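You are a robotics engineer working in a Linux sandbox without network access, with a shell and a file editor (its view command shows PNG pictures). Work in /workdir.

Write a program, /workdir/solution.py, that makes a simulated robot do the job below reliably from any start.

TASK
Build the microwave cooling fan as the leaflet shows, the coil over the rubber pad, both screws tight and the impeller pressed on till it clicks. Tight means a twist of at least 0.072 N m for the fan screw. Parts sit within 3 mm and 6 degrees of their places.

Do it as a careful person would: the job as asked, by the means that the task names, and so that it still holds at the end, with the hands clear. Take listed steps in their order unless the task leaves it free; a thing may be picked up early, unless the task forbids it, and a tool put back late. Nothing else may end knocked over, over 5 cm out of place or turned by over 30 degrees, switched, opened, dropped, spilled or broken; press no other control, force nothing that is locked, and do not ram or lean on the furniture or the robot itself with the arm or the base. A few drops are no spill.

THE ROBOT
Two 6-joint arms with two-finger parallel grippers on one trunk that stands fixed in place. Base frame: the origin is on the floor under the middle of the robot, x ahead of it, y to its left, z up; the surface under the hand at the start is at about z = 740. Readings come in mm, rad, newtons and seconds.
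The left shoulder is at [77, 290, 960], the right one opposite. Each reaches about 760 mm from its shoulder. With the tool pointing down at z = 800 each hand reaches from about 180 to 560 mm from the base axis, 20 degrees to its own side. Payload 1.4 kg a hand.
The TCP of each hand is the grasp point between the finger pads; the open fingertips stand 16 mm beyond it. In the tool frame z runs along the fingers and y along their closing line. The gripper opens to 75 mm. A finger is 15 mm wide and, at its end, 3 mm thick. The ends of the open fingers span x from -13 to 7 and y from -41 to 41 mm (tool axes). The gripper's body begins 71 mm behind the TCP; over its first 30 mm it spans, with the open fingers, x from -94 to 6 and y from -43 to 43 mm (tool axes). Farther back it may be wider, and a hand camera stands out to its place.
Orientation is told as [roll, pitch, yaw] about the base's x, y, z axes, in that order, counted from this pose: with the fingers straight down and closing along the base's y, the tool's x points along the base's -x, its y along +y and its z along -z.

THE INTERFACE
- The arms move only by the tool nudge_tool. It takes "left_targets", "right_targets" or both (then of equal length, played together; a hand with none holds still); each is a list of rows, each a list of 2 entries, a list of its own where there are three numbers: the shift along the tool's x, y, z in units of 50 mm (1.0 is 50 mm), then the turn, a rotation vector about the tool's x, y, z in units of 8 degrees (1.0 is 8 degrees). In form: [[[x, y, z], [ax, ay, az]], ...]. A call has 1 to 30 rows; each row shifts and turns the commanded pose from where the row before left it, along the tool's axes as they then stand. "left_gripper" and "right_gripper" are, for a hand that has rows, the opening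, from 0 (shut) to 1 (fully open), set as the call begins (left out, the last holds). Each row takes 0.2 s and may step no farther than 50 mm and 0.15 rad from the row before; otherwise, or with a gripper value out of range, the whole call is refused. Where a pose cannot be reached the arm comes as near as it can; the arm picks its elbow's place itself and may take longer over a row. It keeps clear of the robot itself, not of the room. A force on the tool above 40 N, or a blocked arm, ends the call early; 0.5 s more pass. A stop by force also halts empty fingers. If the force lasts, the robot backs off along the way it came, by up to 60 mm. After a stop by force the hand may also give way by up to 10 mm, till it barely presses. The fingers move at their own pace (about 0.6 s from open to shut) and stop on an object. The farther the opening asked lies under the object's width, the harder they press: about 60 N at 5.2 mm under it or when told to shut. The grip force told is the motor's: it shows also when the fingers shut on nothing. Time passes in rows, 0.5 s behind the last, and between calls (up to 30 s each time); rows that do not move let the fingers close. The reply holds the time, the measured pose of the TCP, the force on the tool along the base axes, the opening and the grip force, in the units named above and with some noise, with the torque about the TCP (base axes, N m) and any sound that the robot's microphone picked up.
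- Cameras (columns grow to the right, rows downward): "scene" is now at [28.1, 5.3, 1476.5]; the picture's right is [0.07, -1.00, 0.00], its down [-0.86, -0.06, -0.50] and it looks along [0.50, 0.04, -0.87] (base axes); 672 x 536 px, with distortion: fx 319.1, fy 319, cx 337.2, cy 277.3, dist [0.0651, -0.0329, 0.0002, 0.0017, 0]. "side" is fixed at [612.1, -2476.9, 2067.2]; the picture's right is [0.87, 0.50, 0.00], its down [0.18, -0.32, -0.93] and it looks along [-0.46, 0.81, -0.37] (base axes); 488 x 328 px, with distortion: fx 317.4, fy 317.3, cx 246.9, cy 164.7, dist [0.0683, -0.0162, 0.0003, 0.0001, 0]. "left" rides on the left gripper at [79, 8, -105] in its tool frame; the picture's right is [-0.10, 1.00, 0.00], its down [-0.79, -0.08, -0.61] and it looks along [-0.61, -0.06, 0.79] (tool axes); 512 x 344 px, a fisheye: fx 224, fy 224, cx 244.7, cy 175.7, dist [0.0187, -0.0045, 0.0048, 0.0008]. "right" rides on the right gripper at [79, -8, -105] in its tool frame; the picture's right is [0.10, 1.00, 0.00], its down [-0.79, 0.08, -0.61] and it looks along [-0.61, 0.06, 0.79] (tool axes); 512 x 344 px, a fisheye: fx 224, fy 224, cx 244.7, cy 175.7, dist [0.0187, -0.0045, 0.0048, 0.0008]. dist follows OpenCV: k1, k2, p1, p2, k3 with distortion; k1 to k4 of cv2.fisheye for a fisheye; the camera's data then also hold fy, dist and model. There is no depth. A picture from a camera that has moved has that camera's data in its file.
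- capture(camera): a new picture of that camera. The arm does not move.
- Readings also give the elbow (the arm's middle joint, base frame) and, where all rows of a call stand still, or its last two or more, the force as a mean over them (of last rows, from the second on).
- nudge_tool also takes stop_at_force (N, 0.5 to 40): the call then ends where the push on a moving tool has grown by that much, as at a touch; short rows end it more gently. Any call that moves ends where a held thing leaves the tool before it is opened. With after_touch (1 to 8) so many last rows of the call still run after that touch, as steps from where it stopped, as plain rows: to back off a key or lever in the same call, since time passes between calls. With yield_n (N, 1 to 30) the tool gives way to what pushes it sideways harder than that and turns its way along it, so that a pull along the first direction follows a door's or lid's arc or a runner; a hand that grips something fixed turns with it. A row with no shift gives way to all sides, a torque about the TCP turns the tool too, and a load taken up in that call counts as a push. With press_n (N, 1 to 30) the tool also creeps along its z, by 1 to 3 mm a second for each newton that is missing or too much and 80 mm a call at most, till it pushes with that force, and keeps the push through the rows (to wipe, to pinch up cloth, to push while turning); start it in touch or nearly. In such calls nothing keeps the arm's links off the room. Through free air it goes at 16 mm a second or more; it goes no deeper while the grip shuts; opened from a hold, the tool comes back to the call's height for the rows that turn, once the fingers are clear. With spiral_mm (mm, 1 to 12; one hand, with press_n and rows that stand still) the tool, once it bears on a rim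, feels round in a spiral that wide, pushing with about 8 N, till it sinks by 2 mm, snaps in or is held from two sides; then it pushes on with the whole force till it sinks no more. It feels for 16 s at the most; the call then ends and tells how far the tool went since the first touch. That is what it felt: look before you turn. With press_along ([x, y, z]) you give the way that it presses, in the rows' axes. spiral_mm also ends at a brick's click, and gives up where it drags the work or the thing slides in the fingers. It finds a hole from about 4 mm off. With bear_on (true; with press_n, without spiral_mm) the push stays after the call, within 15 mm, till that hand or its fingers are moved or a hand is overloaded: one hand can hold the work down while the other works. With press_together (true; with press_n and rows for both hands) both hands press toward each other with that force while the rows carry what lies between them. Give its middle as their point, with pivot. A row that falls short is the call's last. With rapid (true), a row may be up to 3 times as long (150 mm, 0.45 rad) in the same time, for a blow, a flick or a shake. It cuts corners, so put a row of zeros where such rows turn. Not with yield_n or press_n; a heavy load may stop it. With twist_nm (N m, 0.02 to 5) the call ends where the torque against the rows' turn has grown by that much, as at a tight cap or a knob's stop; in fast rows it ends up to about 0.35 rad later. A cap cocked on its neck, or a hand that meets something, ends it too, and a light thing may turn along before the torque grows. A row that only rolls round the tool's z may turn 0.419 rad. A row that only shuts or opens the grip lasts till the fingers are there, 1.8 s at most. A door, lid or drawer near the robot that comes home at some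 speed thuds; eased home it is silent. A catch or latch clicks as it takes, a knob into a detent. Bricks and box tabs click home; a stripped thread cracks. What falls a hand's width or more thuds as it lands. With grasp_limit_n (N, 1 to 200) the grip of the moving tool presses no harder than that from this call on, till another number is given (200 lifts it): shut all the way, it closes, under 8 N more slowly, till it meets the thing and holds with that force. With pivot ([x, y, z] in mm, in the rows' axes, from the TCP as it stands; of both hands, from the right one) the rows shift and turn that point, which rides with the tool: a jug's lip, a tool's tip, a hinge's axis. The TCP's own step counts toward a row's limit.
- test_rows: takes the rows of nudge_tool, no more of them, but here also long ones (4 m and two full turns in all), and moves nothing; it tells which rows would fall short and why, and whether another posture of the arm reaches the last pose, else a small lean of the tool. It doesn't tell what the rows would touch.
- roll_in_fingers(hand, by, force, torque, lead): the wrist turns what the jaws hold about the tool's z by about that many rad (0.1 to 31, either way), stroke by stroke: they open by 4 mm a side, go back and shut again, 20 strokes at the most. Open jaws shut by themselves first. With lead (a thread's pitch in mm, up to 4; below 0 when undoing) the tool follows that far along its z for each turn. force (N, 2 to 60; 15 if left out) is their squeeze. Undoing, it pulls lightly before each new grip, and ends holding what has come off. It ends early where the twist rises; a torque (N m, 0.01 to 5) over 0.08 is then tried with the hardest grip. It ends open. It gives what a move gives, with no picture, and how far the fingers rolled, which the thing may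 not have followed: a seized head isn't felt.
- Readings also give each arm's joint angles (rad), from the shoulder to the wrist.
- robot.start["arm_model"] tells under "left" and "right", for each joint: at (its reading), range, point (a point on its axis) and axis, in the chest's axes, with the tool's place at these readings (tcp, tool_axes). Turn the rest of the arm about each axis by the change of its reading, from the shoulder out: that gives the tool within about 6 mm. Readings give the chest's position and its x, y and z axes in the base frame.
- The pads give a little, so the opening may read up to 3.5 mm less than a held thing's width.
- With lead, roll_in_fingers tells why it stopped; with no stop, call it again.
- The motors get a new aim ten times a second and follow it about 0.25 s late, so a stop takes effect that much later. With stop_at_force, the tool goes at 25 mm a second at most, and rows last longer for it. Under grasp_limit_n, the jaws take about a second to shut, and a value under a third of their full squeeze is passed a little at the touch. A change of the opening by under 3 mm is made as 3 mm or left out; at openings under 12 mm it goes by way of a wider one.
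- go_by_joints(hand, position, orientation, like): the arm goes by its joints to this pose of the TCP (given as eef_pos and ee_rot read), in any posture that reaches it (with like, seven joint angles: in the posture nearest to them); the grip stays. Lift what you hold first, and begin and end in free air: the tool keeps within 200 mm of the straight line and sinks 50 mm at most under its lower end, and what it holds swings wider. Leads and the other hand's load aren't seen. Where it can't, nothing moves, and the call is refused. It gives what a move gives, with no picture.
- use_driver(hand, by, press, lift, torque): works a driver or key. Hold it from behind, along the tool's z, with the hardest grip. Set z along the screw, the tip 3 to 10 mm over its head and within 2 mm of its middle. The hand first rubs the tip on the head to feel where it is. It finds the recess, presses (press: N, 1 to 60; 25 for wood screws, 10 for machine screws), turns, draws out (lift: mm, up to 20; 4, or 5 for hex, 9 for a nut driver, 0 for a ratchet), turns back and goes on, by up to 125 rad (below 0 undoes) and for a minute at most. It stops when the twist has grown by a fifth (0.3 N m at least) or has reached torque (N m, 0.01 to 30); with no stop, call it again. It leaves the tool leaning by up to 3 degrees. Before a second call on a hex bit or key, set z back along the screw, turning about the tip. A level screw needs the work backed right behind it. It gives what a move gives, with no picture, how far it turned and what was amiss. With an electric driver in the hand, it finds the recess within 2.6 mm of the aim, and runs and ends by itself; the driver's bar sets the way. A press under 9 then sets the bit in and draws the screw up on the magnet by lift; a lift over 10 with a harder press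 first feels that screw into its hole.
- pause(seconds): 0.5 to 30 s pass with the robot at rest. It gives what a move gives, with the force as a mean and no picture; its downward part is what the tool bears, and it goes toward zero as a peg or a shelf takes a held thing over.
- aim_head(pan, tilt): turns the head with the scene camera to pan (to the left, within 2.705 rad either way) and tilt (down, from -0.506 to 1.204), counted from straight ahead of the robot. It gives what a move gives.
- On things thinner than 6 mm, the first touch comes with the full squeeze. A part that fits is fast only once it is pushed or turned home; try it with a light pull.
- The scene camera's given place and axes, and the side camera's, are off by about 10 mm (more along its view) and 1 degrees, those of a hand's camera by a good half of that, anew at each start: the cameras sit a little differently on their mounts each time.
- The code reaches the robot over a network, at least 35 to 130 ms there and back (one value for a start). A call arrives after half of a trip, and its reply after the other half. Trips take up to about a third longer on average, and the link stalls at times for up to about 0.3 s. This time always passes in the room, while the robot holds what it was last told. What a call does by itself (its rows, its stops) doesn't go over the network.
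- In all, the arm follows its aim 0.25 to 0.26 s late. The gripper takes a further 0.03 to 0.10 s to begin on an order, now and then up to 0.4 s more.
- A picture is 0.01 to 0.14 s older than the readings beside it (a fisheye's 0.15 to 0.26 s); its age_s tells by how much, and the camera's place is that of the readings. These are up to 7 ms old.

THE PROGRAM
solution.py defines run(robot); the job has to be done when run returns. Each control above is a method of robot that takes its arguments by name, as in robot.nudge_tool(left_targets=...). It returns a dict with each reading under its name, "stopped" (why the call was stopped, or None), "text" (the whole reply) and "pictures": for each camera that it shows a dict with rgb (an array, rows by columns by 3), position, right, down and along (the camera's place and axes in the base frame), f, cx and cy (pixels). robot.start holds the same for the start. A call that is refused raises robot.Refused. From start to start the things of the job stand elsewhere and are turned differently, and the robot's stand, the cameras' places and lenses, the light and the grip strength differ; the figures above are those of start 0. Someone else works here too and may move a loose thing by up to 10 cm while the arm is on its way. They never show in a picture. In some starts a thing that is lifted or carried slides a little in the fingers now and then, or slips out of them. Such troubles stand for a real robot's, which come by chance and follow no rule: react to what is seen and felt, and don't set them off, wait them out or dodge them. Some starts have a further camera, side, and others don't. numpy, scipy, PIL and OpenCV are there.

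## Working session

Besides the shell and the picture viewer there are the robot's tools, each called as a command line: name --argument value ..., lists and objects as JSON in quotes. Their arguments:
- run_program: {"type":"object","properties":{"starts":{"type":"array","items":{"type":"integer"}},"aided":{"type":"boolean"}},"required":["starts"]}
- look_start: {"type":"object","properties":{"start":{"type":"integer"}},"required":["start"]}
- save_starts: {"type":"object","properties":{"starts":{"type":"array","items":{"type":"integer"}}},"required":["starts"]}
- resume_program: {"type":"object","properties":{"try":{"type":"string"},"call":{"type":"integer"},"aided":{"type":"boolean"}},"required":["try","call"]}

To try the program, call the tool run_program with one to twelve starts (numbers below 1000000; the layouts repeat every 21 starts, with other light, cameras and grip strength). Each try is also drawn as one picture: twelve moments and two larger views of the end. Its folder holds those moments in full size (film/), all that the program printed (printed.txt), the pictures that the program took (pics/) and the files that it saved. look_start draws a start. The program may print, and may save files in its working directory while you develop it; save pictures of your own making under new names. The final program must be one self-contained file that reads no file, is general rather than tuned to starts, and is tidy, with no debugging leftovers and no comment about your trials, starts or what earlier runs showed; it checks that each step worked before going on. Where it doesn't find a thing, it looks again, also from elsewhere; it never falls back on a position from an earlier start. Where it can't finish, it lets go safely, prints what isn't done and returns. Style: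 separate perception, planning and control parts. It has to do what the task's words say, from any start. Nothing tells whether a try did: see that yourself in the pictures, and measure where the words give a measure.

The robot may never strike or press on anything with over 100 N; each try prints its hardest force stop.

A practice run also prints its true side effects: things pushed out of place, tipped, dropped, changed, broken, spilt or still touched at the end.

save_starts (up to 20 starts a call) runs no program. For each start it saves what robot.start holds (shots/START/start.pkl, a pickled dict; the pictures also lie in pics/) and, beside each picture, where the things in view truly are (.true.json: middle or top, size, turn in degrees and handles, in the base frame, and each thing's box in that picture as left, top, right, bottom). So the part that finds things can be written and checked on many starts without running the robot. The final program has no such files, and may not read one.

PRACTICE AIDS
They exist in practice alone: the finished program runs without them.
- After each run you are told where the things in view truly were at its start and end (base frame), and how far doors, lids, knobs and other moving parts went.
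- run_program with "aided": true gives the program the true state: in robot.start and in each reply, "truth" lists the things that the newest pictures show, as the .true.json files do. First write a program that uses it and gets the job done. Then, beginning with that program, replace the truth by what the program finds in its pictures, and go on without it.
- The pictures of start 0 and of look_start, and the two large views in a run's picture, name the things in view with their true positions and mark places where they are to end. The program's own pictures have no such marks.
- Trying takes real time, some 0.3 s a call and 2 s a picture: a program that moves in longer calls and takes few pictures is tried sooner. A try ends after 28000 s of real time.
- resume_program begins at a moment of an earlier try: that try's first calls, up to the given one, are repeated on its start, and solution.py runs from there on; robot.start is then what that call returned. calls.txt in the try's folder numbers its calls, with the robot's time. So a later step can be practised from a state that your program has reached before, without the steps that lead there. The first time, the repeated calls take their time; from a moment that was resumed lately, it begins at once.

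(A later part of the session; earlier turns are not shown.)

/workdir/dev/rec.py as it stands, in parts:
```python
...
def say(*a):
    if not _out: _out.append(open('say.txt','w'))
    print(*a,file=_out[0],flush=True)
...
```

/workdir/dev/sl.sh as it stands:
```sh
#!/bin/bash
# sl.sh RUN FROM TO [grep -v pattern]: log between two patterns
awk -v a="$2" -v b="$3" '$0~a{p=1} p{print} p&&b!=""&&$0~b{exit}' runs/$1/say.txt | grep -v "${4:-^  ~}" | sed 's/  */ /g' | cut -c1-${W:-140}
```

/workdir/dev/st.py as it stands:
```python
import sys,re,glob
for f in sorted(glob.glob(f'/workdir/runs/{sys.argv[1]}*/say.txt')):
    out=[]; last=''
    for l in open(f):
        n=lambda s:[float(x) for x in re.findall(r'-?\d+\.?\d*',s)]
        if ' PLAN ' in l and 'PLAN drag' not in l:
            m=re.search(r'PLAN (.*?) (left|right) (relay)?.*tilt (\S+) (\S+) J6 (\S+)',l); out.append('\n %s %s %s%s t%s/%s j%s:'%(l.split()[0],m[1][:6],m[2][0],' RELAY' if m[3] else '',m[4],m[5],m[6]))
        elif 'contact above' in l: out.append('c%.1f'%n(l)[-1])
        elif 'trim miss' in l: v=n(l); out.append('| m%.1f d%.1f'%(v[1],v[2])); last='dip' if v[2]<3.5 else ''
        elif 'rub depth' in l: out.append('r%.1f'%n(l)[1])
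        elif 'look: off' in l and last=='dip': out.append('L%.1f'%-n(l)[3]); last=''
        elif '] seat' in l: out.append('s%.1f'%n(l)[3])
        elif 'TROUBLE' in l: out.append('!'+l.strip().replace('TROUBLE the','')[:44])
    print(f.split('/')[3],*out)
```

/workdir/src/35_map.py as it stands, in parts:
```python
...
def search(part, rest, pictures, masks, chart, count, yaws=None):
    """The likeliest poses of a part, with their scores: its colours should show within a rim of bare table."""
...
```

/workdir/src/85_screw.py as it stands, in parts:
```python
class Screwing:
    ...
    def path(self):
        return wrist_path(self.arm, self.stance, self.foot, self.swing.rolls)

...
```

```bash
cd /workdir && python dev/st.py 024_start | sed 's/\[[0-9]*\] //; s/!\[[0-9]*\] */!/g; s/ j-\?[0-9.]*:/:/' | grep -v "RELAY.*: *$" | cut -c1-150
```

```text
024_start210 
 gromme r t0.10/0.10: c0.9 | m0.3 d9.8 s1.5 
 gromme l t0.76/0.76: c-0.0 c-0.0 | m0.2 d0.8 r0.8 L1.1 | m0.4 d1.8 r2.2 L2.5 | m0.3 d-1.5 r-1.2 L-1.4 | m0.4 d-0.5 r-0.6 L-0.3 | m0.1 d-0.4 r-0.4 L0.
 gromme r t0.20/0.20: c1.3 | m0.4 d11.2 s1.1 
 flat b r t0.20/0.20: c2.4 | m0.4 d11.9 s0.2 
 spacer r t0.10/0.10: c0.2 | m0.4 d6.6 s0.7 
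 spacer r t0.20/0.20: c0.8 | m0.3 d8.4 s1.4 
 rotor r t0.30/0.30: | m0.3 d10.0 s-0.4 
 stator r t0.20/0.33: | m0.4 d7.8 s2.0 
 spacer r t0.20/0.20: c1.2 | m0.3 d10.7 s1.7 
 spacer r t0.40/0.40: c1.9 | m0.4 d12.0 s1.3 
 blue b r t0.30/0.30: c0.3 | m0.4 d-2.9 r-2.9 L-2.1 | m0.7 d11.1 s0.2 
 screw r RELAY t0.20/0.20: c0.8 
 screw r t0.60/0.78: c1.1 !right arm does not reach there 
 screw r t0.60/0.78: c0.4 | m0.1 d-0.9 r-0.7 L0.6 | m0.1 d-0.7 r3.4 L4.7 
 screw r RELAY t0.70/0.70: c0.9 c0.3 !right arm does not reach there !re is no room to put the screw down !re is no room to put the screw down !re is 
024_start211 
 gromme r t0.00/0.00: c1.4 c0.2 | m0.3 d10.7 s1.2 
 gromme r t0.10/0.10: c1.8 | m0.4 d-0.5 r12.5 L12.9 s2.4 
 flat b l t0.40/0.40: c0.3 | m0.4 d9.3 s0.3 
 spacer r t0.00/0.00: c1.5 | m0.4 d8.2 s0.1 
 spacer r t0.10/0.10: c2.1 | m0.6 d8.6 s1.1 
 rotor r t0.20/0.20: | m0.4 d12.5 s-2.1 
 stator l t0.60/0.41: !base is not where it was 
 stator l t0.70/0.56: | m0.2 d2.3 r10.2 L11.6 s-0.7 
 spacer l t0.10/0.10: c2.4 c0.9 | m0.3 d9.5 s3.6 
 spacer r t0.50/0.50: c2.1 | m0.4 d-0.3 r9.8 L9.6 s1.1 
 blue b r t0.20/0.20: c1.7 | m0.4 d10.2 s1.6 s1.5 s1.4 s1.3 
 screw r RELAY t0.00/0.00: c1.8 c-0.1 !right arm does not reach there 
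 screw r RELAY t0.10/0.10: c1.8 
 screw l t0.60/0.78: c2.7 !left arm does not reach there 
 screw l t0.60/0.78: c4.1 c4.6 c3.2 | m0.5 d-2.5 r4.1 L5.0 
 screw r RELAY t0.00/0.00: c2.2 c-0.3 
 screw r t0.60/0.78: c8.0 c7.0 c7.7 !fingers do not come down round the sc 
 screw l RELAY t0.00/0.00: c2.4 c-0.2 
 screw r t0.60/0.78: c1.9 | m0.4 d7.2 !screw is tight before its head is dow !screw is tight before its head is dow !fingers have missed the screw's h
024_start213 
 gromme l t0.00/0.00: c1.6 c0.4 | m1.6 d-0.7 r-0.9 L-0.8 | m0.2 d0.6 r12.5 L12.3 s1.5 
 gromme r t0.00/0.00: c2.9 | m0.3 d8.2 s1.7 
 flat b l t0.10/0.10: c3.0 c1.9 c1.3 | m0.6 d8.7 s-1.1 
 spacer l t0.10/0.10: c1.4 | m0.3 d8.6 s0.9 
 spacer r t0.00/0.00: !spacer is not where it was 
 spacer r t0.00/0.00: c2.7 c0.4 | m0.4 d-1.7 r11.8 L10.1 s4.8 s5.0 s5.2 s4.6 !spacer does not go home 
 spacer r t0.10/0.10: c2.5 c0.1 | m0.2 d-2.6 r9.0 L9.8 s3.1 
 rotor l t0.60/0.60: | m0.3 d1.6 r9.6 L9.2 s0.1 
 stator l t0.40/0.26: | m1.6 d9.6 s1.7 
 spacer l t0.50/0.50: c1.5 c0.0 | m0.4 d9.0 s0.8 
 spacer l t0.60/0.60: c1.8 c0.1 | m0.5 d-0.6 r-0.7 L-1.1 | m0.1 d7.7 s0.6 
 blue b l t0.40/0.40: c1.5 | m0.3 d-0.7 r-1.2 L-2.4 | m0.8 d11.4 | m0.9 d12.2 | m0.1 d0.7 r0.8 L-1.0 | m0.2 d13.3 | m0.4 d13.0 | m0.4 d11.8 s2.4 s-1.0
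 screw r t0.60/0.78: c3.4 !right arm does not reach there 
 screw r t0.60/0.78: c3.3 | m0.3 d3.3 L3.3 
 screw r RELAY t0.50/0.50: c2.9 c-0.1 
 screw r t0.60/0.78: c3.3 | m0.5 d6.4 !fingers have missed the screw's head !fingers have missed the screw's head !fingers have missed the screw's hea
024_start215 
 gromme r t0.10/0.10: c3.1 | m0.4 d10.5 s5.8 s5.7 s5.9 s6.2 !grommet does not go home 
 gromme r t0.00/0.00: c2.2 | m0.2 d11.9 s2.1 
 gromme l t0.60/0.60: c1.2 | m0.4 d1.7 r13.1 L13.2 s-0.0 
 flat b l t0.20/0.20: !flat bridge is not where it was 
 flat b l RELAY t0.60/0.60: c1.0 
 flat b l t0.00/0.00: c1.2 | m0.5 d12.8 s-0.3 
 spacer r t0.10/0.10: c2.9 | m0.2 d12.4 s2.5 
 spacer l t0.20/0.20: !spacer is not where it was 
 spacer l t0.30/0.30: c1.7 c-0.3 | m0.4 d10.8 s0.8 
 rotor l t0.10/0.10: | m0.3 d9.4 s-1.4 
 stator l t0.20/0.42: | m1.0 d8.7 s0.5 
 spacer l t0.10/0.10: c1.9 | m0.3 d11.0 s3.0 
 spacer l t0.70/0.70: c0.8 c0.6 | m0.3 d6.9 s-0.5 
 blue b r t0.10/0.10: c4.7 c4.3 c4.5 | m1.4 d12.4 | m0.7 d12.3 s2.4 s2.5 s2.6 s2.8 
 screw l RELAY t0.00/0.00: !screw is not where it was 
 screw r RELAY t0.00/0.00: c5.6 c2.6 
 screw r t0.60/0.78: c4.0 | m1.0 d2.0 L2.7 
 screw r t0.60/0.78: c4.7 c4.6 c4.3 !fingers do not come down round the sc 
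 screw r RELAY t0.10/0.10: !screw is not where it was 
 screw r RELAY t0.20/0.20: !screw is not where it was 
 screw r t0.60/0.78: !screw is not where it was 
 screw r RELAY t0.40/0.40: !screw is not where it was 
 screw r RELAY t0.50/0.50: !re is no free way for the arm
024_start218 
 gromme l t0.20/0.20: c2.4 | m0.3 d7.6 s2.0 
 gromme l t0.00/0.00: c3.3 c0.2 | m0.3 d9.9 s0.3 
 flat b l t0.40/0.40: c3.8 c3.2 | m0.3 d8.7 s1.7 
 spacer l t0.10/0.10: c4.2 c4.1 | m0.4 d7.8 s-1.7 
 spacer l t0.50/0.50: c1.0 c-0.0 | m0.1 d11.9 s0.7 
 rotor l t0.20/0.20: !fingers did not get hold of the rotor 
 rotor l t0.10/0.11: !fingers did not get hold of the rotor 
 rotor l t0.20/0.19: !fingers did not get hold of the rotor 
 rotor l t0.20/0.23: !fingers did not get hold of the rotor 
 rotor l t0.40/0.41: !fingers did not get hold of the rotor 
 rotor l t0.40/0.40: !rotor is not where it was
024_start219 
 gromme l t0.00/0.00: c0.6 | m0.5 d9.6 s1.2 
 gromme l t0.00/0.00: c0.8 | m0.5 d-0.6 r-0.6 L-1.5 | m0.3 d0.0 r10.0 L10.3 s1.9 
 flat b r t0.30/0.30: c2.5 | m0.6 d8.9 s2.1 
 spacer l t0.00/0.00: c0.6 | m0.3 d8.9 s0.9 
 spacer l t0.00/0.00: c-0.3 | m0.2 d6.5 s1.1 
 rotor l t0.10/0.10: | m3.3 d9.0 s1.6 
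 stator l t0.30/0.17: | m1.4 d1.6 r1.9 L1.5 | m0.9 d1.8 r12.5 L12.6 s0.6 
 spacer l t0.20/0.20: c2.4 | m0.3 d9.3 s1.6 
 spacer r t0.60/0.60: c2.0 | m0.3 d8.5 s0.6 
 blue b l t0.20/0.20: c0.6 | m0.8 d-1.6 r-1.8 L-2.3 | m1.3 d0.1 r-0.1 L-0.9 | m0.9 d0.8 r0.8 L-0.8 | m0.6 d-0.1 r-0.4 L-0.9 | m0.8 d0.8 r0.5 L-0.7 | m
 blue b r t0.40/0.40: c0.9 | m0.2 d-2.2 r-2.3 L-1.9 | m0.6 d-0.8 r-1.1 L-0.9 | m0.5 d9.9 s2.9 s-0.7 
 screw l RELAY t0.50/0.50: c0.5 
 screw l t0.60/0.78: c1.8 c0.2 | m0.3 d0.3 r0.2 L0.4 | m0.4 d0.7 r0.8 L0.0 | m0.2 d0.6 r0.7 L-0.0 | m0.4 d0.6 r1.1 L-0.2 | m0.3 d1.0 r8.4 L7.4 
 screw r RELAY t0.70/0.70: c1.9 c0.4 
 screw r t0.60/0.78: c1.6 | m0.3 d6.8 !fingers have missed the screw's head !fingers have missed the screw's head !screw is tight before its head is d
 collar l t0.10/0.10: c1.5 | m2.5 d-1.5 r-1.4 L-2.5 | m16.6 d16.3 | m15.3 d15.0 | m11.8 d12.5 | m10.1 d14.2 | m3.9 d-1.8 r15.5 L15.8 | m4.6 d11.9 !col
 collar l t0.20/0.20: c0.3 | m0.6 d11.6 | m0.7 d2.8 r14.9 L14.3 | m0.1 d2.7 r10.9 L11.8 | m0.4 d9.5 s-1.4 !collar is not in its place !TROUBLE no coll
024_start220 
 gromme l t0.20/0.20: c-0.1 | m0.4 d8.8 s0.7 
 gromme l t0.70/0.70: c0.1 !left arm was stopped: stopped in row  
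 gromme l RELAY t0.70/0.70: c-0.1 
 gromme r t0.00/0.00: c1.1 c0.4 | m0.3 d11.1 s0.6 
 flat b l t0.50/0.50: c0.3 | m0.3 d7.1 s1.0 
 spacer l t0.20/0.20: c-0.7 | m0.8 d9.3 s-0.1 
 spacer r t0.10/0.10: c1.7 | m0.2 d13.5 s1.5 
 rotor l t0.40/0.40: !fingers did not get hold of the rotor 
 rotor l t0.40/0.41: !fingers did not get hold of the rotor 
 rotor l t0.40/0.40: !fingers did not get hold of the rotor 
 rotor l t0.40/0.41: !fingers did not get hold of the rotor 
 rotor l t0.40/0.38: !fingers did not get hold of the rotor 
 rotor l t0.50/0.49: !fingers did not get hold of the rotor
024_start226 
 gromme l t0.40/0.40: c3.8 | m0.4 d5.6 s36.3 s-5.6 
 gromme r t0.30/0.30: !grommet is not where it was 
 gromme r t0.30/0.30: !grommet is not where it was 
 gromme l t0.40/0.40: c3.5 c0.4 !base is not where it was 
 gromme l t0.10/0.10: c3.0 | m0.1 d10.1 s1.3 
 flat b l t0.40/0.40: c1.1 !base is not where it was 
 flat b r t0.50/0.50: c0.8 | m0.2 d10.9 !base is not where it was 
 flat b l t0.60/0.60: c1.4 !base is not where it was 
 flat b r t0.40/0.40: c0.3 | m0.7 d8.6 s6.1 s6.0 s4.4 s3.1 !base is not where it was 
 flat b l t0.40/0.40: c2.6 | m1.3 d7.8 s6.2 s4.9 s4.7 s3.0 
 spacer l t0.40/0.40: c4.0 c3.8 | m0.1 d7.5 s8.7 s7.6 s6.3 s4.7 !spacer does not go home 
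 spacer r t0.50/0.50: c5.5 c3.4 | m0.4 d1.7 r18.4 L16.7 s7.7 s6.2 s5.5 s3.4 
 spacer l t0.20/0.20: c3.3 | m0.3 d10.9 s1.8 
 rotor l t0.40/0.40: !fingers did not get hold of the rotor 
 rotor l t0.40/0.40: !rotor is not where it was 
 rotor l t0.30/0.30: !rotor is not where it was 
 rotor l t0.40/0.40: !rotor is not where it was 
 rotor l t0.50/0.50: !rotor is not where it was 
 rotor l t0.30/0.30: !rotor is not where it was
```

```bash
cd /workdir && cat src/55_swing.py && W=175 dev/sl.sh 024_start213 "^.495. PLAN screw" "^.700" "wrist\|land\|zzz\|resight\|~.*base\|built blue\|CHECKP" | sed -n 1,90p
```

```text
# ======================================================================
# Planning: turning a screw with the wrist
# ======================================================================

SCREW_PAD = np.array([2.5, 0.0, 14.0])
SCREW_OPENING = 15.5


@dataclass
class Swing:
    """A posture round a screw, and the range of the last joint over which the wrist alone can turn it."""

    arm: object
    joints: np.ndarray
    rolls: np.ndarray
    cost: float


def wrist_path(arm, joints, axis, rolls):
    """Postures that differ in the wrist alone, one for each roll, and keep the pads on a vertical axis."""
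    path = np.tile(joints, (len(rolls), 1))
    path[:, 5] = rolls
    for _ in range(5):
        pads = apply(arm.calibration.tool(path), SCREW_PAD)
        effects = arm.kinematics.jacobian(path, pads)[:, :2, 3:5]
        path[:, 3:5] += np.linalg.solve(effects, (axis - pads)[:, :2, None])[..., 0]
    return path


def plan_swing(arm, foot, obstacles, relief):
    """The best strokes round a screw that stands on this spot, among these points of the assembly; or None."""
    outward = foot - arm.kinematics.root
    facing = turn(2, np.arctan2(outward[1], outward[0]))
    upright = turn(1, -np.arctan2(Kinematics.HAND[0] + SCREW_PAD[0], Kinematics.HAND[2] + SCREW_PAD[2])) @ TOOL_DOWN
    rolls, swings = np.arange(-1.95, 2.0, 0.1), []
    for forward, sideways in itertools.product(np.arange(-0.12, 0.45, 0.06), (-0.08, 0, 0.08)):
        tool = shift(*foot + 3 * UP) @ facing @ turn(1, -forward) @ turn(0, sideways) @ upright @ shift(*-SCREW_PAD)
        joints, margin = arm.calibration.joints(tool)
        if min(margin, arm.calibration.joints(moved(tool, 18 * UP))[1]) < 0.025:
            continue
        path = wrist_path(arm, joints, foot, rolls)
        tools = arm.calibration.tool(path)
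        lowest = Hand.lowest(tools, SCREW_OPENING)
        highest = apply(tools, [(SCREW_PAD[0], y, Hand.TIP + Hand.SKIN) for y in (-4.3, 4.3)])[..., 2].max(-1)
        tools[:, 2, 3] += foot[2] - lowest
        room = Hand.shape(SCREW_OPENING).distance(apply(inverse(tools), obstacles)).min(-1)
        usable = (room > 0.3) & (arm.kinematics.margin(path) > 0.02) & (relief.grade(moved(tools, 35 * UP), SCREW_OPENING) > 0)
        stretch = 4 * max(1 - arm.kinematics.bend(joints) / 0.65, 0)
        shunned = np.zeros(len(path)) + 0.3 * mishap_cost(arm, path)
        for first, last in itertools.combinations(range(len(rolls)), 2):
            window = slice(first, last + 1)
            if 5 <= last - first <= 18 and usable[window].all():
                cover = SCREW_HEAD - highest[window].max() + lowest[window].min()
                cost = (15 / (last - first) + 0.8 * max(3.2 - cover, 0) ** 2 + stretch ** 2
                        + 0.25 * max(2.5 - room[window].min(), 0) ** 2 + shunned[window].max())
                swings.append(Swing(arm, path[(first + last) // 2], rolls[window], cost))
                swings[-1].info=(forward,sideways,cover,room[window].min(),arm.kinematics.bend(joints)) #DBG
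    return cheapest(swings)


def plan_screwing(arms, bench, screw):
    """The best way to turn a screw that stands in its place in the assembly, or None."""
    others = [thing for thing, built in zip(bench.assembly[1:], bench.built) if built is not screw]
    foot = apply(bench.base.frame, np.r_[screw.frame[:2, 3], BRIDGE_TOP])
    points = np.vstack([apply(thing.frame, thing.part.shape.skin) for thing in others])
    obstacles = points[points[:, 2] > foot[2] + 1.5][::3]
    return cheapest(plan_swing(arm, foot, obstacles, bench.relief()) for arm in arms)
[495] PLAN screw right cost 1.7 [338.84 -0.82 743.58] tilt 0.60 0.78 J6 1.3 grip 8.6
 [501] contact above 3.3
 [501] in hand error [-0.06 -2.12 0.03]
 [502] closed 7.8 60.3 N [ 9.52 0. 24.53]
 [503] lifted 7.8 59.4 N (z29 y-170 t78)
 ~ [504] settled screw q0.59 n0 d [-1. 1.6 -1.5] [-51 1 49] lean [-0.05 -0.05 0. ]
 ~ [506] held screw q0.53 n47 d [-0.1 0. -0.3] [0 6 0] [ 9.9 -0.75 26.49]
 [506] look: off entry [-0.99 -2.66 44.21] turn [6. 9. 3.] open 7.8 (z128 y-115 t3)
 ~ [508] held screw q0.59 n46 d [0. 0.1 0.1] [-1 -3 1] [ 9.94 -0.66 26.6 ]
 [508] look: off entry [0.65 3.02 5.68] turn [10. 5. -2.] open 7.8 (z89 y-115 t3)
 [511] trim miss 0.27 dip depth 3.3 [ 0.8 -0. -2.68]
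 ~ [512] held screw q0.50 n46 d [ 0.2 -0. -0.1] [ 0 14 0] [10.1 -0.68 26.49]
 [512] look: off entry [ 0.34 1.58 -3.28] turn [-27. -4. 2.] open 7.8 (z81 y-115 t2)
 ~ [513] held screw q0.48 n47 d [ 0.1 -0.1 -0. ] [ 1 7 -1] [10.19 -0.76 26.47]
 [513] look: off entry [ 0.48 1.47 -3.32] turn [-34. -3. 4.] open 7.8 (z81 y-115 t2)
 ~ [517] built screw q0.47 n50 d [ 0. -0.1 0.1] [0 0 0] colour 0.58
 truth: base [467.0, 5.0, 776.0] -104.0 0 grommet(22 -3 17 y45 t0) spacer(22 -3 63 y1 t0) spacer(-22 -1 63 y-147 t0) grommet(-23 -2 17 y-166 t0) spacer(-23 -3 35 y-92 t0) spac
[517] PLAN screw right relay screw cost 3.2 [597.9 -87.39 743.58] tilt 0.40 0.40 J6 -1.8 grip 8.6
[519] PLAN screw right relay screw cost 3.2 [598.9 -87.14 743.58] tilt 0.50 0.50 J6 -1.9 grip 8.6
 [526] contact above 2.9
 [526] in hand error [ 4.83 0.69 -2.19]
 [532] contact above -0.1
 [532] in hand error [ 0.54 -1.89 0.05]
 [533] closed 7.8 60.2 N [-5.39 -0.48 22.47]
 [534] lifted 7.8 60.1 N (z32 y61 t82)
 ~ [535] settled screw q0.24 n0 d [-0.2 1.7 2. ] [ -38 -197 99] lean [ 0.1 -0.2 -0. ]
 ~ [537] held screw q0.26 n51 d [-0. -0. -0.] [ 0 -9 0] [-5.81 1.07 20.34]
[541] PLAN screw right cost 1.4 [337.31 -2.86 743.58] tilt 0.60 0.78 J6 -1.0 grip 8.6
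 [551] contact above 3.3
 [551] in hand error [-0.75 -1.73 -0.24]
 [552] closed 7.8 59.6 N [ 8.85 0. 24.24]
 [553] lifted 7.8 60.1 N (z79 y-118 t34) (z41 y-140 t121)
 ~ [554] settled screw q0.73 n0 d [ 0.3 2.1 -0.3] [-46 -20 -49] lean [ 0.05 -0.05 -0. ]
 ~ [556] held screw q0.64 n47 d [-0.6 0. -0.4] [ 0 -8 0] [ 9.67 0.78 25.22]
 [556] look: off entry [-1.28 4.77 44.68] turn [-3. 8. -3.] open 7.8 (z128 y-39 t44)
 ~ [558] held screw q0.36 n47 d [ 0.2 -0.1 0.1] [0 7 0] [ 9.86 0.72 25.28]
 [558] look: off entry [-2.48 -1.44 5.35] turn [22. -1. 2.] open 7.8 (z89 y-38 t45)
 [562] trim miss 0.53 dip depth 6.4 [ 0.73 -1.69 -5.8 ]
 ~ [563] held screw q0.30 n47 d [-0. -0. -0.2] [0 4 0] [ 9.82 0.68 25.13]
 [563] look: off entry [ 1.73 -0.81 -6.04] turn [ 18. -29. 1.] open 7.8 (z78 y-37 t46)
 ~ [564] held screw q0.30 n47 d [ 0.1 -0. -0.1] [1 8 0] [ 9.89 0.64 25.01]
 [564] look: off entry [ 1.87 -0.84 -6.04] turn [ 22. -34. -0.] open 7.8 (z78 y-37 t46)
 ~ [568] built screw q0.27 n47 d [ 0.1 -0. -0. ] [0 0 0] colour 0.01
 ~ [573] built screw q0.50 n48 d [ 0.1 -0.1 -0. ] [0 0 0] colour 0.07
 ~ [573] built screw q0.02 n44 d [-0. 0. -0.] [0 0 0] colour 0.00
 truth: base [467.0, 5.0, 776.0] -104.0 0 spacer(-22 -1 63 y-147 t0) grommet(-23 -2 17 y-166 t0) spacer(-23 -3 35 y-92 t0) spacer(22 -3 35 y-143 t0) bridge(-0 -2 26 y-180 t0) 
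[573] SWING left [-1.95 -0.65] [-0.06 -0.08 2.82 2.7 0.75]
 ~ [576] screw q0.25 n45 d [ 0.1 -0. 2.1] [0 0 0] [-22.47 -2.63 68.11]
 ~ [578] screw q0.27 n44 d [-0. -0. -0.3] [0 0 0] [-22.46 -2.69 65.69]
 idle [0.04, 0.04, 0.06]
 >> [584] nudge_tool stopped in row 3 (left hand): the held thing left the tool; the commanded pose is now the measured one
 SLIP [584]
 ~ [587] screw q0.55 n27 d [-0.2 -0. -5.1] [0 0 0] [-22.43 -2.87 60.88]
 [589] t984 back [0.5 0. 6.9 6.9] end [-0.3 -0.2] held 6.0 0N low 1.7 twist 0.003 (z78 y-77 t74)
 SLIP [589]
 ~ [592] screw q0.30 n52 d [ 0.1 -0.1 10.9] [0 0 0] [-22.37 -2.62 71.75]
 [595] t994 back [ 0.7 -1.2 6.3 6.3] end [ 0.3 -0.6] held 6.0 0N low 1.4 twist 0.013 (z79 y-67 t64)
 SLIP [595]
 ~ [598] screw q0.21 n52 d [ 0.1 -0.1 10.8] [0 0 0] [-22.43 -2.66 71.67]
 [601] t1004 back [ 0.7 -1.3 4.6 4.6] end [ 3.8 -2.3] held 6.0 0N low 1.7 twist 0.023 
 SLIP [601]
[601] TROUBLE the fingers have missed the screw's head
 truth: base [467.0, 5.0, 776.0] -104.0 0 spacer(23 -2 63 y-1 t0) spacer(-23 -2 63 y-147 t0) grommet(-23 -2 17 y-166 t0) spacer(-23 -3 35 y-92 t0) spacer(22 -3 35 y-143 t0) br
[604] SWING left [0.85 1.95] [-0.06 0. 2.67 2.53 0.75]
 ~ [607] screw q0.19 n29 d [ 0. -0. 1.1] [0 0 0] [-22.45 -2.67 61.94]
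 ~ [609] screw q0.22 n27 d [ 0.1 -0. 0.4] [0 0 0] [-22.51 -2.65 61.31]
 idle [0.05, 0.04, 0.05]
 [618] t1036 back [ 1.3 0.3 16.2 16.2] end [1.1 0.2] held 6.0 0N low 3.9 twist -0.037 
 SLIP [618]
 ~ [621] screw q0.23 n44 d [ 0. -0. 4.7] [0 0 0] [-22.45 -2.65 65.59]
 [623] t1043 back [0.6 0.3 4. 4. ] end [0.5 3.5] held 6.0 0N low 0.1 twist 0.013 
 SLIP [623]
 ~ [626] screw q0.21 n45 d [0. 0. 4.4] [0 0 0] [-22.51 -2.69 65.29]
 [629] t1052 back [ 1.4 -0.3 2.1 2.1] end [0. 4.7] held 6.0 0N low 0.4 twist 0.013 
 SLIP [629]
 ~ [632] screw q0.18 n25 d [-0. 0. 4.7] [0 0 0] [-22.5 -2.71 65.54]
 [635] t1062 back [ 0.5 -0.1 0.8 0.8] end [2.4 2.5] held 5.7 0N low 0.4 twist -0.007 
 SLIP [635]
[635] TROUBLE the fingers have missed the screw's head
 truth: base [467.0, 5.0, 776.0] -104.0 0 spacer(-22 -1 63 y-147 t1) grommet(-23 -2 17 y-167 t0) spacer(-23 -3 35 y-92 t0) spacer(22 -3 35 y-143 t0) bridge(-0 -2 26 y-180 t0) 
[638] SWING left [-0.65 0.75] [0. 0. 2.77 1.78 0.89]
 ~ [640] screw q0.25 n27 d [0. 0. 0.7] [0 0 0] [-22.52 -2.68 61.56]
 ~ [642] screw q0.44 n54 d [0. 0.1 9.9] [0 0 0] [-22.56 -2.65 70.81]
 idle [0.07, 0.03, 0.06]
 [648] t1086 back [ 1.2 -0.4 3.1 3.1] end [-3.6 0.7] held 5.7 0N low -0.4 twist 0.027 
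 SLIP [648]
 ~ [651] screw q0.26 n33 d [-0.1 -0. 0.5] [0 0 0] [-22.46 -2.79 71.3 ]
 [654] t1096 back [ 0.8 -0.3 0.1 0.1] end [ 1. -2.8] held 7.3 0N low -1.0 twist 0.037 
 tighten [659] [ 0.1 -0.5 -0.5 -0.6] roll 0.07 twist -0.003 held 0.0 45N 
 tighten [660] roll 0.32 twist -0.022 held 0.0 45N 
```

```bash
cd /workdir && python - <<'E'
import glob,re
for f in sorted(glob.glob('runs/02[1-4]*/say.txt')):
    L=open(f).read().split('\n'); on=False
    for i,l in enumerate(L):
        if ' PLAN ' in l: on='PLAN screw' in l; plan=l
        if on and 'closed' in l:
            err=[x for x in L[i-4:i] if 'in hand error' in x][-1].split('error')[1]
            c=[x for x in L[i-6:i] if 'contact above' in x]
            nxt=L[i+1:i+12]
            st=[x for x in nxt if 'settled' in x]
            lk=[x for x in nxt if 'look: off' in x]
            print(f.split('/')[1][-8:],l.split()[0],'R' if 'relay' in plan else ' ',re.search(r'tilt (\S+)',plan)[1],'c',c[-1].split()[-1] if c else '','err',re.sub(' +',' ',err),l.split('closed')[1][:5],'|',nxt[0].split('N')[-1][-32:],'|',re.sub(' +',' ',' '.join([st[0].split()[4],st[0].split('lean')[1]])) if st else '', '|', lk[0].split('open')[1][4:][-30:] if lk else '')
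E
```

```text
1_start1 [161] R 0.00 c 1.7 err  [ 1.27 -0.13 0.02]  7.8  |  (z29 y49 t79) | q0.40 [0.15 0.05 0. ] | 
1_start1 [177]   0.60 c 2.1 err  [0.72 1.48 0.71]  7.8  |  (z28 y152 t80) | q0.26 [ 0.05 -0.05 0. ] |  (z125 y58 t3)
1_start7 [110] R 0.00 c -1.4 err  [-0.93 0.08 0.37]  7.8  |  (z29 y-129 t75) | q0.59 [-0.25 -0.25 -0. ] | 
1_start7 [126]   0.60 c 1.5 err  [0.08 0. 0.61]  8.2  |  (z29 y-25 t76) | q0.44 [ 0.3 -0.05 -0. ] |  (z123 y-64 t5)
start210 [446] R 0.20 c 0.8 err  [-0.46 -1.29 0.36]  7.8  |  (z35 y-81 t75) | q0.26 [-0.05 -0.15 0. ] | 
start210 [465]   0.60 c 1.1 err  [-0.63 -0.18 0.41]  7.8  |  (z32 y54 t74) | q0.70 [-0.2 -0.05 -0. ] | 
start210 [484]   0.60 c 0.4 err  [-0.41 -0.07 0.33]  7.8  |  (z32 y-129 t76) | q0.46 [ 0.1 -0.05 -0. ] |  (z132 y-138 t1)
start210 [524] R 0.70 c 0.3 err  [ 1.34 -0.16 -0.94]  17.0 |  (z79 y-137 t29) (z32 y-133 t79) | q-0.34 [ 0.15 0.4 -0. ] | 
start211 [368] R 0.00 c -0.1 err  [-0.23 -0.14 0.2 ]  7.9  |  (z34 y-126 t74) | q0.40 [-0.2 -0.2 -0. ] | 
start211 [386] R 0.10 c 1.8 err  [ 1.26 0.55 -0.11]  7.6  |  (z32 y2 t78) | q0.58 [-0.05 0. 0. ] | 
start211 [403]   0.60 c 2.7 err  [-0.4 1.99 -0.27]  7.8  |  (z31 y-54 t74) | q0.49 [ 0.2 -0.1 -0. ] | 
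start211 [432]   0.60 c 3.2 err  [-0.82 2.71 0.07]  7.6  |  (z27 y-80 t82) | q0.37 [-0.05 -0.2 -0. ] |  (z122 y93 t12)
start211 [465] R 0.00 c -0.3 err  [-2.58 -0.09 0.12]  7.8  |  (z75 y70 t0) (z31 y92 t79) | q0.34 [ 0. -0.15 -0. ] | 
start211 [516] R 0.00 c -0.2 err  [ 0.02 -0.86 0.11]  7.6  |  (z75 y70 t0) (z28 y52 t79) | q0.40 [-0.05 -0.15 0. ] | 
start211 [536]   0.60 c 1.9 err  [-0.21 -3.17 0.79]  7.6  |  (z75 y70 t0) (z39 y-51 t116) | q0.87 [ 0.2 0.05 -0. ] |  (z75 y70 t0) (z125 y-96 t32)
start213 [485]   0.60 c 3.4 err  [ 0.84 -1.89 0.78]  7.8  |  (z36 y-133 t83) | q0.74 [ 0.15 -0.05 -0. ] | 
start213 [502]   0.60 c 3.3 err  [-0.06 -2.12 0.03]  7.8  |  (z29 y-170 t78) | q0.59 [-0.05 -0.05 0. ] |  (z128 y-115 t3)
start213 [533] R 0.50 c -0.1 err  [ 0.54 -1.89 0.05]  7.8  |  (z32 y61 t82) | q0.24 [ 0.1 -0.2 -0. ] | 
start213 [552]   0.60 c 3.3 err  [-0.75 -1.73 -0.24]  7.8  | (z79 y-118 t34) (z41 y-140 t121) | q0.73 [ 0.05 -0.05 -0. ] |  (z128 y-39 t44)
start215 [483] R 0.00 c 2.6 err  [ 1.02 -2.18 0.23]  7.7  |  (z33 y75 t79) | q0.24 [-0. -0.4 0. ] | 
start215 [503]   0.60 c 4.0 err  [0.06 0.99 0.13]  7.7  |  (z26 y-89 t80) | q0.48 [ 0.05 -0.05 0. ] |  (z124 y-115 t2)
start219 [471] R 0.50 c 0.5 err  [ 1.74 1.03 -0.71]  7.6  |  (z24 y-171 t81) | q0.26 [ 0.05 0.2 -0. ] | 
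start219 [494]   0.60 c 0.2 err  [0.4 0.53 0.3 ]  7.6  |  (z32 y168 t88) | q0.55 [-0.05 -0.1 0. ] |  (z122 y90 t13)
start219 [559] R 0.70 c 0.4 err  [ 0.68 0.85 -0.49]  7.6  |  (z31 y-19 t84) (z75 y90 t0) | q-0.04 [-0.05 -0.3 0. ] | 
start219 [575]   0.60 c 1.6 err  [-1.05 -0.16 -0.28]  7.6  |  (z30 y75 t79) (z75 y90 t0) | q0.46 [-0.05 -0.05 0. ] |  (z126 y-86 t2) (z75 y90 t0)
```

```bash
cd /workdir && W=170 dev/sl.sh 024_start219 "^.1012. PLAN collar" "^.1047" "zzz\|resight\|~.*base\|CHECKP" | sed -n 1,48p; W=170 dev/sl.sh 024_start219 "^.1120" "END" "wrist\|land\|resight\|~.*base\|CHECKP\|~.*held" | tail -32
```

```text
[1012] PLAN collar left cost 0.7 [ 370.28 -107.54 745.18] tilt 0.10 0.10 J6 -1.8 grip 14
 land [1016] [-1.28 -1.11 2.36]
 wrist [1018] left [ 0. 11. -56.] short [ 0. 3.1 12.2] lead [-16. 20. 8.]
 wrist [1019] left [ 0. 11. 9.] short [0. 2. 8.9] lead [-16. 21. 11.]
 wrist [1020] left [-12. 0. 13.] short [ 9.7 -0. 8.5] lead [ 6. 2. 13.]
 [1022] contact above 1.5
 [1022] in hand error [-0.31 1.51 0.23]
 [1023] closed 12.7 60.2 N [-0.93 -0. 17.53]
 [1024] lifted 12.7 59.9 N (z71 y-110 t0) (z71 y87 t0)
 ~ [1026] held collar q0.55 n42 d [-0.1 0. -1.6] [0 0 0] [-1.08 0.01 15.93]
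 ~ [1026] built rotor q0.66 n42 d [ 0. -0. -0.] [33 -9 0] colour 0.36
 [1026] look: off entry [-6.05 -2.14 22.34] turn [9. 8. 3.] open 12.7 (z71 y-110 t0) (z71 y87 t0)
 land [1027] [-2.19 2.68 0.59]
 land [1029] [-2.03 1.53 -0.17]
 ~ [1030] held collar q0.51 n42 d [-0.1 0. -0.1] [0 0 0] [-1.15 0.03 15.82]
 ~ [1030] built rotor q0.76 n7 d [0. 0. 0.] [31 -8 0] colour 0.34
 [1030] look: off entry [ 0.02 -0.58 4.56] turn [ 4. -2. -5.] open 12.7 (z71 y-110 t0) (z71 y87 t0)
 wrist [1031] left [ 0. 0. -73.] short [-0. -0. 3.2] lead [-16. 3. 16.]
 wrist [1032] left [ 0. 5. 32.] short [-0. -1. -0.6] lead [-16. 22. 17.]
 wrist [1033] left [ 0. 0. -100.] short [-0. 0. 3.8] lead [-16. 2. 17.]
 [1034] trim miss 2.47 dip depth -1.5 [0.43 2.41 1.59]
 >> [1035] nudge_tool left hand out of reach, approached as far as the arm can: row 11 (row 11: joint 6 at its end (1 is at the shoulder); short by 4.0 mm and 0.035 rad)
 [1035] rub depth -1.4 [1.3 5.06 1.44]
 ~ [1036] held collar q0.63 n42 d [-0. -0. 0.2] [0 0 0] [-1.15 0.01 16.02]
 ~ [1036] built rotor q0.11 n8 d [-0. 0. 0.] [ 31 -27 0] colour 0.28
 [1036] look: off entry [0.85 3.39 2.49] turn [-33. -4. 145.] open 12.7 (z71 y-110 t0) (z71 y87 t0)
 land [1038] [13.42 -0.76 -2.25]
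 land [1040] [15.22 -1.94 5.27]
 land [1042] [15. -1.43 5.09]
 ~ [1044] held collar q0.57 n42 d [ 0. 0. -0.2] [0 0 0] [-2.28 -0.08 17.45]
 ~ [1044] built rotor q0.56 n42 d [0. 0. 0.] [-34 -1 0] colour 0.33
 [1044] look: off entry [ 5.67 15.14 14.91] turn [ 67. -39. 88.] open 12.7 (z71 y-110 t0) (z71 y87 t0)
 wrist [1045] left [49. 23. 0.] short [63.1 7.6 0. ] lead [10. 24. 3.]
 wrist [1046] left [69. 12. 0.] short [61.4 6.9 0. ] lead [13. 26. 3.]
 >> [1047] nudge_tool left hand out of reach, approached as far as the arm can: row 1 (row 1: joint 6 at its end (1 is at the shoulder); short by 6.0 mm and 0.035 rad)
 wrist [1047] left [64. 11. 9.] short [64.4 12.5 16.5] lead [16. 28. 21.]
 [1048] trim miss 16.60 dip depth 16.3 [ 3.79 22.65 -16.26]
 ~ [1049] held collar q0.56 n42 d [ 0. 0. -0.3] [0 0 0] [-2.27 -0.07 17.16]
 ~ [1049] built rotor q0.52 n42 d [-0. -0. -0.] [-12 9 0] colour 0.27
 [1049] look: off entry [ 6.03 23.6 -15.85] turn [ 21. -24. 168.] open 12.7 (z71 y-110 t0) (z71 y87 t0)
 land [1051] [19.75 -1.82 2.12]
 land [1053] [23.79 -0.13 4.87]
 land [1055] [21.96 -0.59 2.35]
 ~ [1057] held collar q0.58 n42 d [ 0. -0. 0.1] [ 0 -1 0] [-2.26 -0.09 17.3 ]
 ~ [1057] built rotor q0.61 n42 d [-0. -0. -0.] [ 8 -2 0] colour 0.32
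 [1057] look: off entry [ 3.78 28.07 12.11] turn [114. -25. 71.] open 12.7 (z71 y-110 t0) (z71 y87 t0)
 wrist [1058] left [86. 72. 0.] short [65. 24.8 0. ] lead [24. 33. 8.]
 wrist [1059] left [72. 26. 0.] short [67.6 17.2 0. ] lead [27. 36. 8.]
```

```bash
cd /workdir && grep -n "PLAN collar" runs/024_start219/say.txt | cut -c1-80; awk '/PLAN collar/{n++} n==2{print}' runs/024_start219/say.txt | grep -v "wrist\|land\|resight\|~.*base\|CHECKP" | sed 's/  */ /g; s/(z71.*//' | cut -c1-150 | head -52; grep "truth: base" runs/024_start219/say.txt | tail -2 | grep -o "collar([^)]*)"; cat src/10_kin.py
```

```text
947:[1012] PLAN collar left  cost 0.7 [ 370.28 -107.54  745.18] tilt 0.10 0.10 J
1074:[1125] PLAN collar left  cost 0.8 [320.46 112.49 745.12] tilt 0.20 0.20 J6 
[1125] PLAN collar left cost 0.8 [320.46 112.49 745.12] tilt 0.20 0.20 J6 1.8 grip 14
 [1137] in hand error [-8.79 -0.03 15.11]
 [1145] in hand error [-4.89 -0.53 3.04]
 [1157] contact above 0.3
 [1157] in hand error [-2.81 -0.81 -0.25]
 [1158] closed 9.4 59.8 N [-4.04 -0. 17.35]
 [1159] lifted 9.2 60.3 N 
 ~ [1162] held collar q0.29 n31 d [ 0. -0. -0.1] [0 0 0] [-4.04 -0. 17.24]
 ~ [1162] built rotor q0.34 n41 d [ 0. -0. 0.] [-32 28 1] colour 0.48
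 [1162] look: off entry [-1.29 -0.97 18.19] turn [-23. 13. -11.] open 9.2 
 ~ [1166] held collar q0.34 n31 d [ 0. -0. -0.3] [0 0 0] [-3.99 -0.02 16.91]
 ~ [1166] built rotor q0.12 n6 d [-0. 0. -0.] [-35 26 1] colour 0.47
 [1166] look: off entry [-0.44 1.72 3.7 ] turn [-2. -3. -1.] open 9.2 
 [1170] trim miss 0.64 dip depth 11.6 [ -2.29 -2.33 -11.49]
 ~ [1171] held collar q0.33 n31 d [ 0. -0. 0.3] [0 0 0] [-3.98 -0.02 17.26]
 ~ [1171] built rotor q0.55 n22 d [-0. -0. 0.] [ 5 -43 0] colour 0.46
 [1171] look: off entry [ -3.22 1.68 -11.51] turn [-28. 16. 1.] open 9.2 
 ~ [1176] held collar q0.38 n31 d [0. 0. 0.2] [0 0 0] [-3.98 0.01 17.41]
 ~ [1176] built rotor q0.15 n17 d [-0. 0. -0.] [-35 11 0] colour 0.42
 [1176] look: off entry [ 2. -1.03 4.21] turn [-1. -2. -9.] open 9.2 
 [1180] trim miss 0.73 dip depth 2.8 [ 0.06 -0.61 -2.76]
 [1181] rub depth 14.9 [ -2.19 0.27 -14.87]
 ~ [1182] held collar q0.29 n31 d [ 0. -0. 0.1] [0 0 0] [-3.94 -0. 17.53]
 ~ [1182] built rotor q0.49 n26 d [-0. 0. 0.] [-3 -4 0] colour 0.45
 [1182] look: off entry [ -3.37 2.07 -14.3 ] turn [-13. 43. -41.] open 9.2 
 ~ [1187] held collar q0.39 n31 d [-0. -0. -0.] [0 0 0] [-3.95 -0.01 17.52]
 ~ [1187] built rotor q0.47 n16 d [ 0. -0. 0.] [-30 28 0] colour 0.44
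 [1187] look: off entry [-1.21 -1.93 3.08] turn [-8. -3. -1.] open 9.2 
 [1191] trim miss 0.11 dip depth 2.7 [-0.39 -0.29 -2.68]
 [1192] rub depth 10.9 [ -1.81 0.55 -10.84]
 ~ [1193] held collar q0.38 n31 d [-0.3 0. 1.7] [ 0 27 0] slid [-4.28 0. 19.26]
 ~ [1193] built rotor q0.53 n24 d [-0. 0. 0.] [ 0 -4 0] colour 0.42
 [1193] look: off entry [ -2.98 2.78 -11.76] turn [ 1. 59. -97.] open 9.2 
 ~ [1196] held collar q0.34 n31 d [-1.5 0. 8.3] [0 0 0] slid [-5.79 0.02 27.55]
 ~ [1196] built rotor q0.60 n7 d [ 0. -0. 0.] [-8 2 0] colour 0.37
 [1196] look: off entry [ 2.77 -3.65 -5.52] turn [ -5. -7. -12.] open 9.2 
 [1198] trim miss 0.37 dip depth 9.5 [-1.48 -1.23 -9.47]
 ~ [1199] held collar q0.38 n32 d [-0.4 0. 1.8] [0 0 0] slid [-6.19 0.03 29.35]
 ~ [1199] built rotor q0.52 n13 d [-0. 0. 0.] [-14 -19 0] colour 0.38
 [1199] look: off entry [ -0.78 0.15 -10.92] turn [ 8. 17. 1.] open 9.2 
 [1200] seat [-0.75 0.28 -1.35] [-0.5, 1.9, 2.3]
 ~ [1201] held collar q0.26 n32 d [ 0. -0. -0.2] [0 0 0] [-6.17 0.03 29.16]
 ~ [1201] built rotor q0.46 n31 d [ 0. 0. -0.] [27 12 1] colour 0.39
 [1201] look: off entry [ 0.3 3.23 -18.29] turn [ 5. 8. -8.] open 9.2 
 ~ [1205] built collar q0.41 n37 d [-0. 0. 0.] [0 0 0] colour 0.00
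 ~ [1210] built collar q0.47 n50 d [-0.2 -0. -0. ] [0 0 0] colour 0.00
 ~ [1210] built collar q0.74 n47 d [-0.3 0.2 -0. ] [0 0 0] colour 0.00
[1210] TROUBLE the collar is not in its place
 truth: base [458.0, 21.0, 776.0] -86.0 0 grommet(23 -3 17 y33 t0) spacer(23 -3 63 y-106 t0) bridge(-0 -2 26 y1 t0) rotor(-0 -2 59 y43 t1) stator(1 12
[1235] TROUBLE no collar lies within reach
 truth: base [458.0, 21.0, 776.0] -86.0 0 grommet(-22 -2 17 y-111 t0) spacer(-23 -1 63 y-27 t0) spacer(23 -3 35 y-147 t0) grommet(23 -3 17 y33 t0) spa
[1259] TROUBLE no collar lies within reach
collar(13 14 68 y20 t55)
collar(13 14 68 y20 t55)
# ======================================================================
# Kinematics
# ======================================================================

class Kinematics:
    """One arm. The left arm's angles are mirrored so that both arms share the formulas."""

    SHOULDER = 20.0
    UPPER = 264.0
    FORE = np.array([245.0, 60.0])
    WRIST = 74.0
    HAND = np.array([44.0, 0.0, 166.3])
    REAL_JOINTS = [0, 1, 3, 4, 5, 6]

    def __init__(self, side, start):
        self.sign = np.array([-1, 1, 1, 1, -1, -1] if side == "left" else [1] * 6)
        self.root = np.array([60.0, 300.0 if side == "left" else -300.0, 960.0])
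        limits = np.array(start["arm_model"][side]["range"])[self.REAL_JOINTS]
        self.mirror_at = np.array([0, 0, 0, 0, np.pi if side == "left" else 0, 0])
        self.limits = np.sort(self.own_angles(limits.T).T, axis=1)

    def own_angles(self, angles):
        return self.mirror_at + self.sign * angles

    def frames(self, q):
        """The frame after each joint, and the tool's."""
        q = np.moveaxis(np.asarray(q, float), -1, 0)
        right_angle = np.pi / 2
        out = [shift(*self.root) @ turn(2, q[0])]
        out.append(out[-1] @ shift(self.SHOULDER, 0, 0) @ turn(1, q[1]))
        out.append(out[-1] @ shift(0, 0, self.UPPER) @ turn(1, q[2] - right_angle))
        out.append(out[-1] @ shift(self.FORE[0], 0, self.FORE[1]) @ turn(1, q[3] - right_angle))
        out.append(out[-1] @ shift(0, 0, -self.WRIST) @ turn(0, right_angle - q[4]))
        out.append(out[-1] @ turn(2, -q[5]))
        out.append(out[-1] @ TOOL_DOWN @ shift(*self.HAND))
        return out

    def forward(self, q):
        return self.frames(q)[-1]

    def jacobian(self, q, point=None):
        """How a point of the hand (rows 0 to 2) and the hand's turn (3 to 5) follow each joint."""
        frames = self.frames(q)
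        point = frames[-1][..., :3, 3] if point is None else point
        axes = np.stack([sign * frame[..., :3, column] for frame, column, sign
                         in zip(frames, (2, 1, 1, 1, 0, 2), (1, 1, 1, 1, -1, -1))], -2)
        arms = np.stack([point - frame[..., :3, 3] for frame in frames[:6]], -2)
        return np.swapaxes(np.concatenate([np.cross(axes, arms), axes], -1), -1, -2)

    def solve(self, tools):
        """The joint angles for tool poses; the elbow is straight where they are out of reach."""
        axes = tools[..., :3, :3]
        wrist = tools[..., :3, 3] - axes @ self.HAND - self.root
        swing = np.arctan2(wrist[..., 1], wrist[..., 0])
        local = turn(2, -swing)[..., :3, :3] @ axes @ TOOL_DOWN[:3, :3]
        pitch = np.arctan2(local[..., 0, 2], local[..., 2, 2])
        sideways = np.arcsin(np.clip(-local[..., 1, 2], -1, 1))
        roll = np.arctan2(local[..., 1, 0], local[..., 1, 1])
        out = np.hypot(wrist[..., 0], wrist[..., 1]) - self.SHOULDER + self.WRIST * np.sin(pitch)
        up = wrist[..., 2] + self.WRIST * np.cos(pitch)
        fore = norm(self.FORE)
        cosine = (out ** 2 + up ** 2 - self.UPPER ** 2 - fore ** 2) / (2 * self.UPPER * fore)
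        bend = np.arccos(np.clip(cosine, -1, 1))
        shoulder = np.arctan2(out, up) - np.arctan2(fore * np.sin(bend), self.UPPER + fore * np.cos(bend))
        elbow = bend + np.arctan2(self.FORE[1], self.FORE[0])
        return np.stack([swing, shoulder, elbow, pitch - shoulder - elbow + np.pi, np.pi / 2 - sideways, -roll], -1)

    def bend(self, q):
        """How far the elbow is from being straight."""
        return q[..., 2] - np.arctan2(self.FORE[1], self.FORE[0])

    def margin(self, q):
        """How far (rad) the joints stay inside their limits, the elbow from being straight and the hand from the trunk."""
        x, y, z = np.moveaxis(apply(self.forward(q), Hand.CORNERS), -1, 0)
        trunk = (x - np.where(np.abs(y) > 420, 50, np.where(z < 955, 152, 112))).min(-1) / 400
        return np.minimum.reduce([np.minimum(q - self.limits[:, 0], self.limits[:, 1] - q).min(-1), self.bend(q) / 3, trunk])

    def refine(self, q, tool):
        """Joint angles that agree best with both the angle readings and the finer pose reading."""
        here = self.forward(q)
        error = np.r_[tool[:3, 3] - here[:3, 3], rotation_vector(tool[:3, :3] @ here[:3, :3].T)]
        jacobian = self.jacobian(q)
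        noise = np.diag([0.1] * 3 + [0.0007] * 3) ** 2 / 0.001 ** 2
        return q + jacobian.T @ np.linalg.solve(jacobian @ jacobian.T + noise, error)

    def gravity_torques(self, q):
        """Rough torque (N m) of the arm's weight on each joint."""
        frames = self.frames(q)
        at = [frame[..., :3, 3] for frame in frames]
        hand = (frames[6] @ np.array([-35.0, 0.0, -80.0, 1.0]))[..., :3]
        masses = ((1.47, (at[1] + at[2]) / 2, 2), (0.98, (at[2] + at[3]) / 2, 3),
                  (0.47, at[4], 4), (1.1, 0.35 * at[4] + 0.65 * hand, 6))
        torques = 0.0
        for mass, point, joints in masses:
            torques = torques - 9.81e-3 * mass * self.jacobian(q, point)[..., 2, :] * (np.arange(6) < joints)
        return torques
```

```bash
cd /workdir && python - <<'E'
import glob,os,re
for r in (219,213,218):
    d=f'runs/024_start{r}'
    t0=min(os.path.getmtime(f) for f in glob.glob(d+'/seen/*.jpg')+glob.glob(d+'/ck_*'))
    for l in open(d+'/say.txt'):
        if l.startswith('CHECKPOINT'):
            p=l.split(); print(r,p[1],'call',p[3],'t',p[5],'cpu',p[7],'wall %.0f'%(os.path.getmtime(f'{d}/ck_{p[1]}.pkl')-t0))
E
ls runs/024_start219 runs/024_start219/pics | head -40; nproc
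```

```text
219 0 call 70 t 139.5 cpu 20 wall 0
219 g call 70 t 139.5 cpu 21 wall 1
219 1 call 96 t 195.8 cpu 23 wall 72
219 2 call 136 t 265.9 cpu 24 wall 189
219 3 call 162 t 309.0 cpu 25 wall 254
219 4 call 187 t 352.3 cpu 26 wall 323
219 5 call 210 t 386.3 cpu 27 wall 384
219 6 call 233 t 423.5 cpu 28 wall 452
219 7 call 284 t 513.0 cpu 32 wall 621
219 8 call 312 t 555.5 cpu 32 wall 708
219 9 call 335 t 590.5 cpu 33 wall 779
219 10 call 462 t 806.5 cpu 39 wall 1497
219 11 call 543 t 939.3 cpu 44 wall 1890
219 12 call 590 t 1018.9 cpu 48 wall 2022
219 11t call 819 t 1418.8 cpu 54 wall 3815
219 12t call 1012 t 1771.9 cpu 61 wall 4956
219 end call 1311 t 2311.9 cpu 74 wall 5739
213 0 call 70 t 141.8 cpu 19 wall 0
213 g call 70 t 141.8 cpu 20 wall 1
213 1 call 109 t 220.2 cpu 21 wall 118
213 2 call 133 t 261.9 cpu 22 wall 185
213 3 call 172 t 321.4 cpu 24 wall 275
213 4 call 195 t 358.5 cpu 25 wall 336
213 5 call 276 t 493.8 cpu 28 wall 626
213 6 call 299 t 533.9 cpu 29 wall 704
213 7 call 334 t 594.3 cpu 32 wall 813
213 8 call 363 t 633.5 cpu 33 wall 892
213 9 call 403 t 690.3 cpu 34 wall 1041
213 10 call 476 t 801.2 cpu 38 wall 1414
213 11 call 517 t 858.7 cpu 40 wall 1513
213 12 call 573 t 956.1 cpu 44 wall 1682
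213 end call 804 t 1346.5 cpu 55 wall 3054
218 0 call 68 t 128.0 cpu 18 wall 0
218 g call 68 t 128.0 cpu 19 wall 1
218 1 call 91 t 178.2 cpu 20 wall 66
218 2 call 123 t 227.3 cpu 21 wall 144
218 3 call 153 t 270.7 cpu 22 wall 213
218 4 call 182 t 308.4 cpu 23 wall 276
218 5 call 209 t 346.4 cpu 24 wall 339
218 end call 263 t 439.9 cpu 27 wall 450
runs/024_start219:
calls.txt
ck_0.pkl
ck_1.pkl
ck_10.pkl
ck_11.pkl
ck_11t.pkl
ck_12.pkl
ck_12t.pkl
ck_2.pkl
ck_3.pkl
ck_4.pkl
ck_5.pkl
ck_6.pkl
ck_7.pkl
ck_8.pkl
ck_9.pkl
ck_end.pkl
ck_g.pkl
film
film.png
log.pkl
pics
printed.txt
say.txt
seen
solution.py

runs/024_start219/pics:
000_left.json
000_left.png
000_right.json
000_right.png
000_scene.json
000_scene.png
000_side.json
000_side.png
003_left.json
003_left.png
006_left.json
2
```

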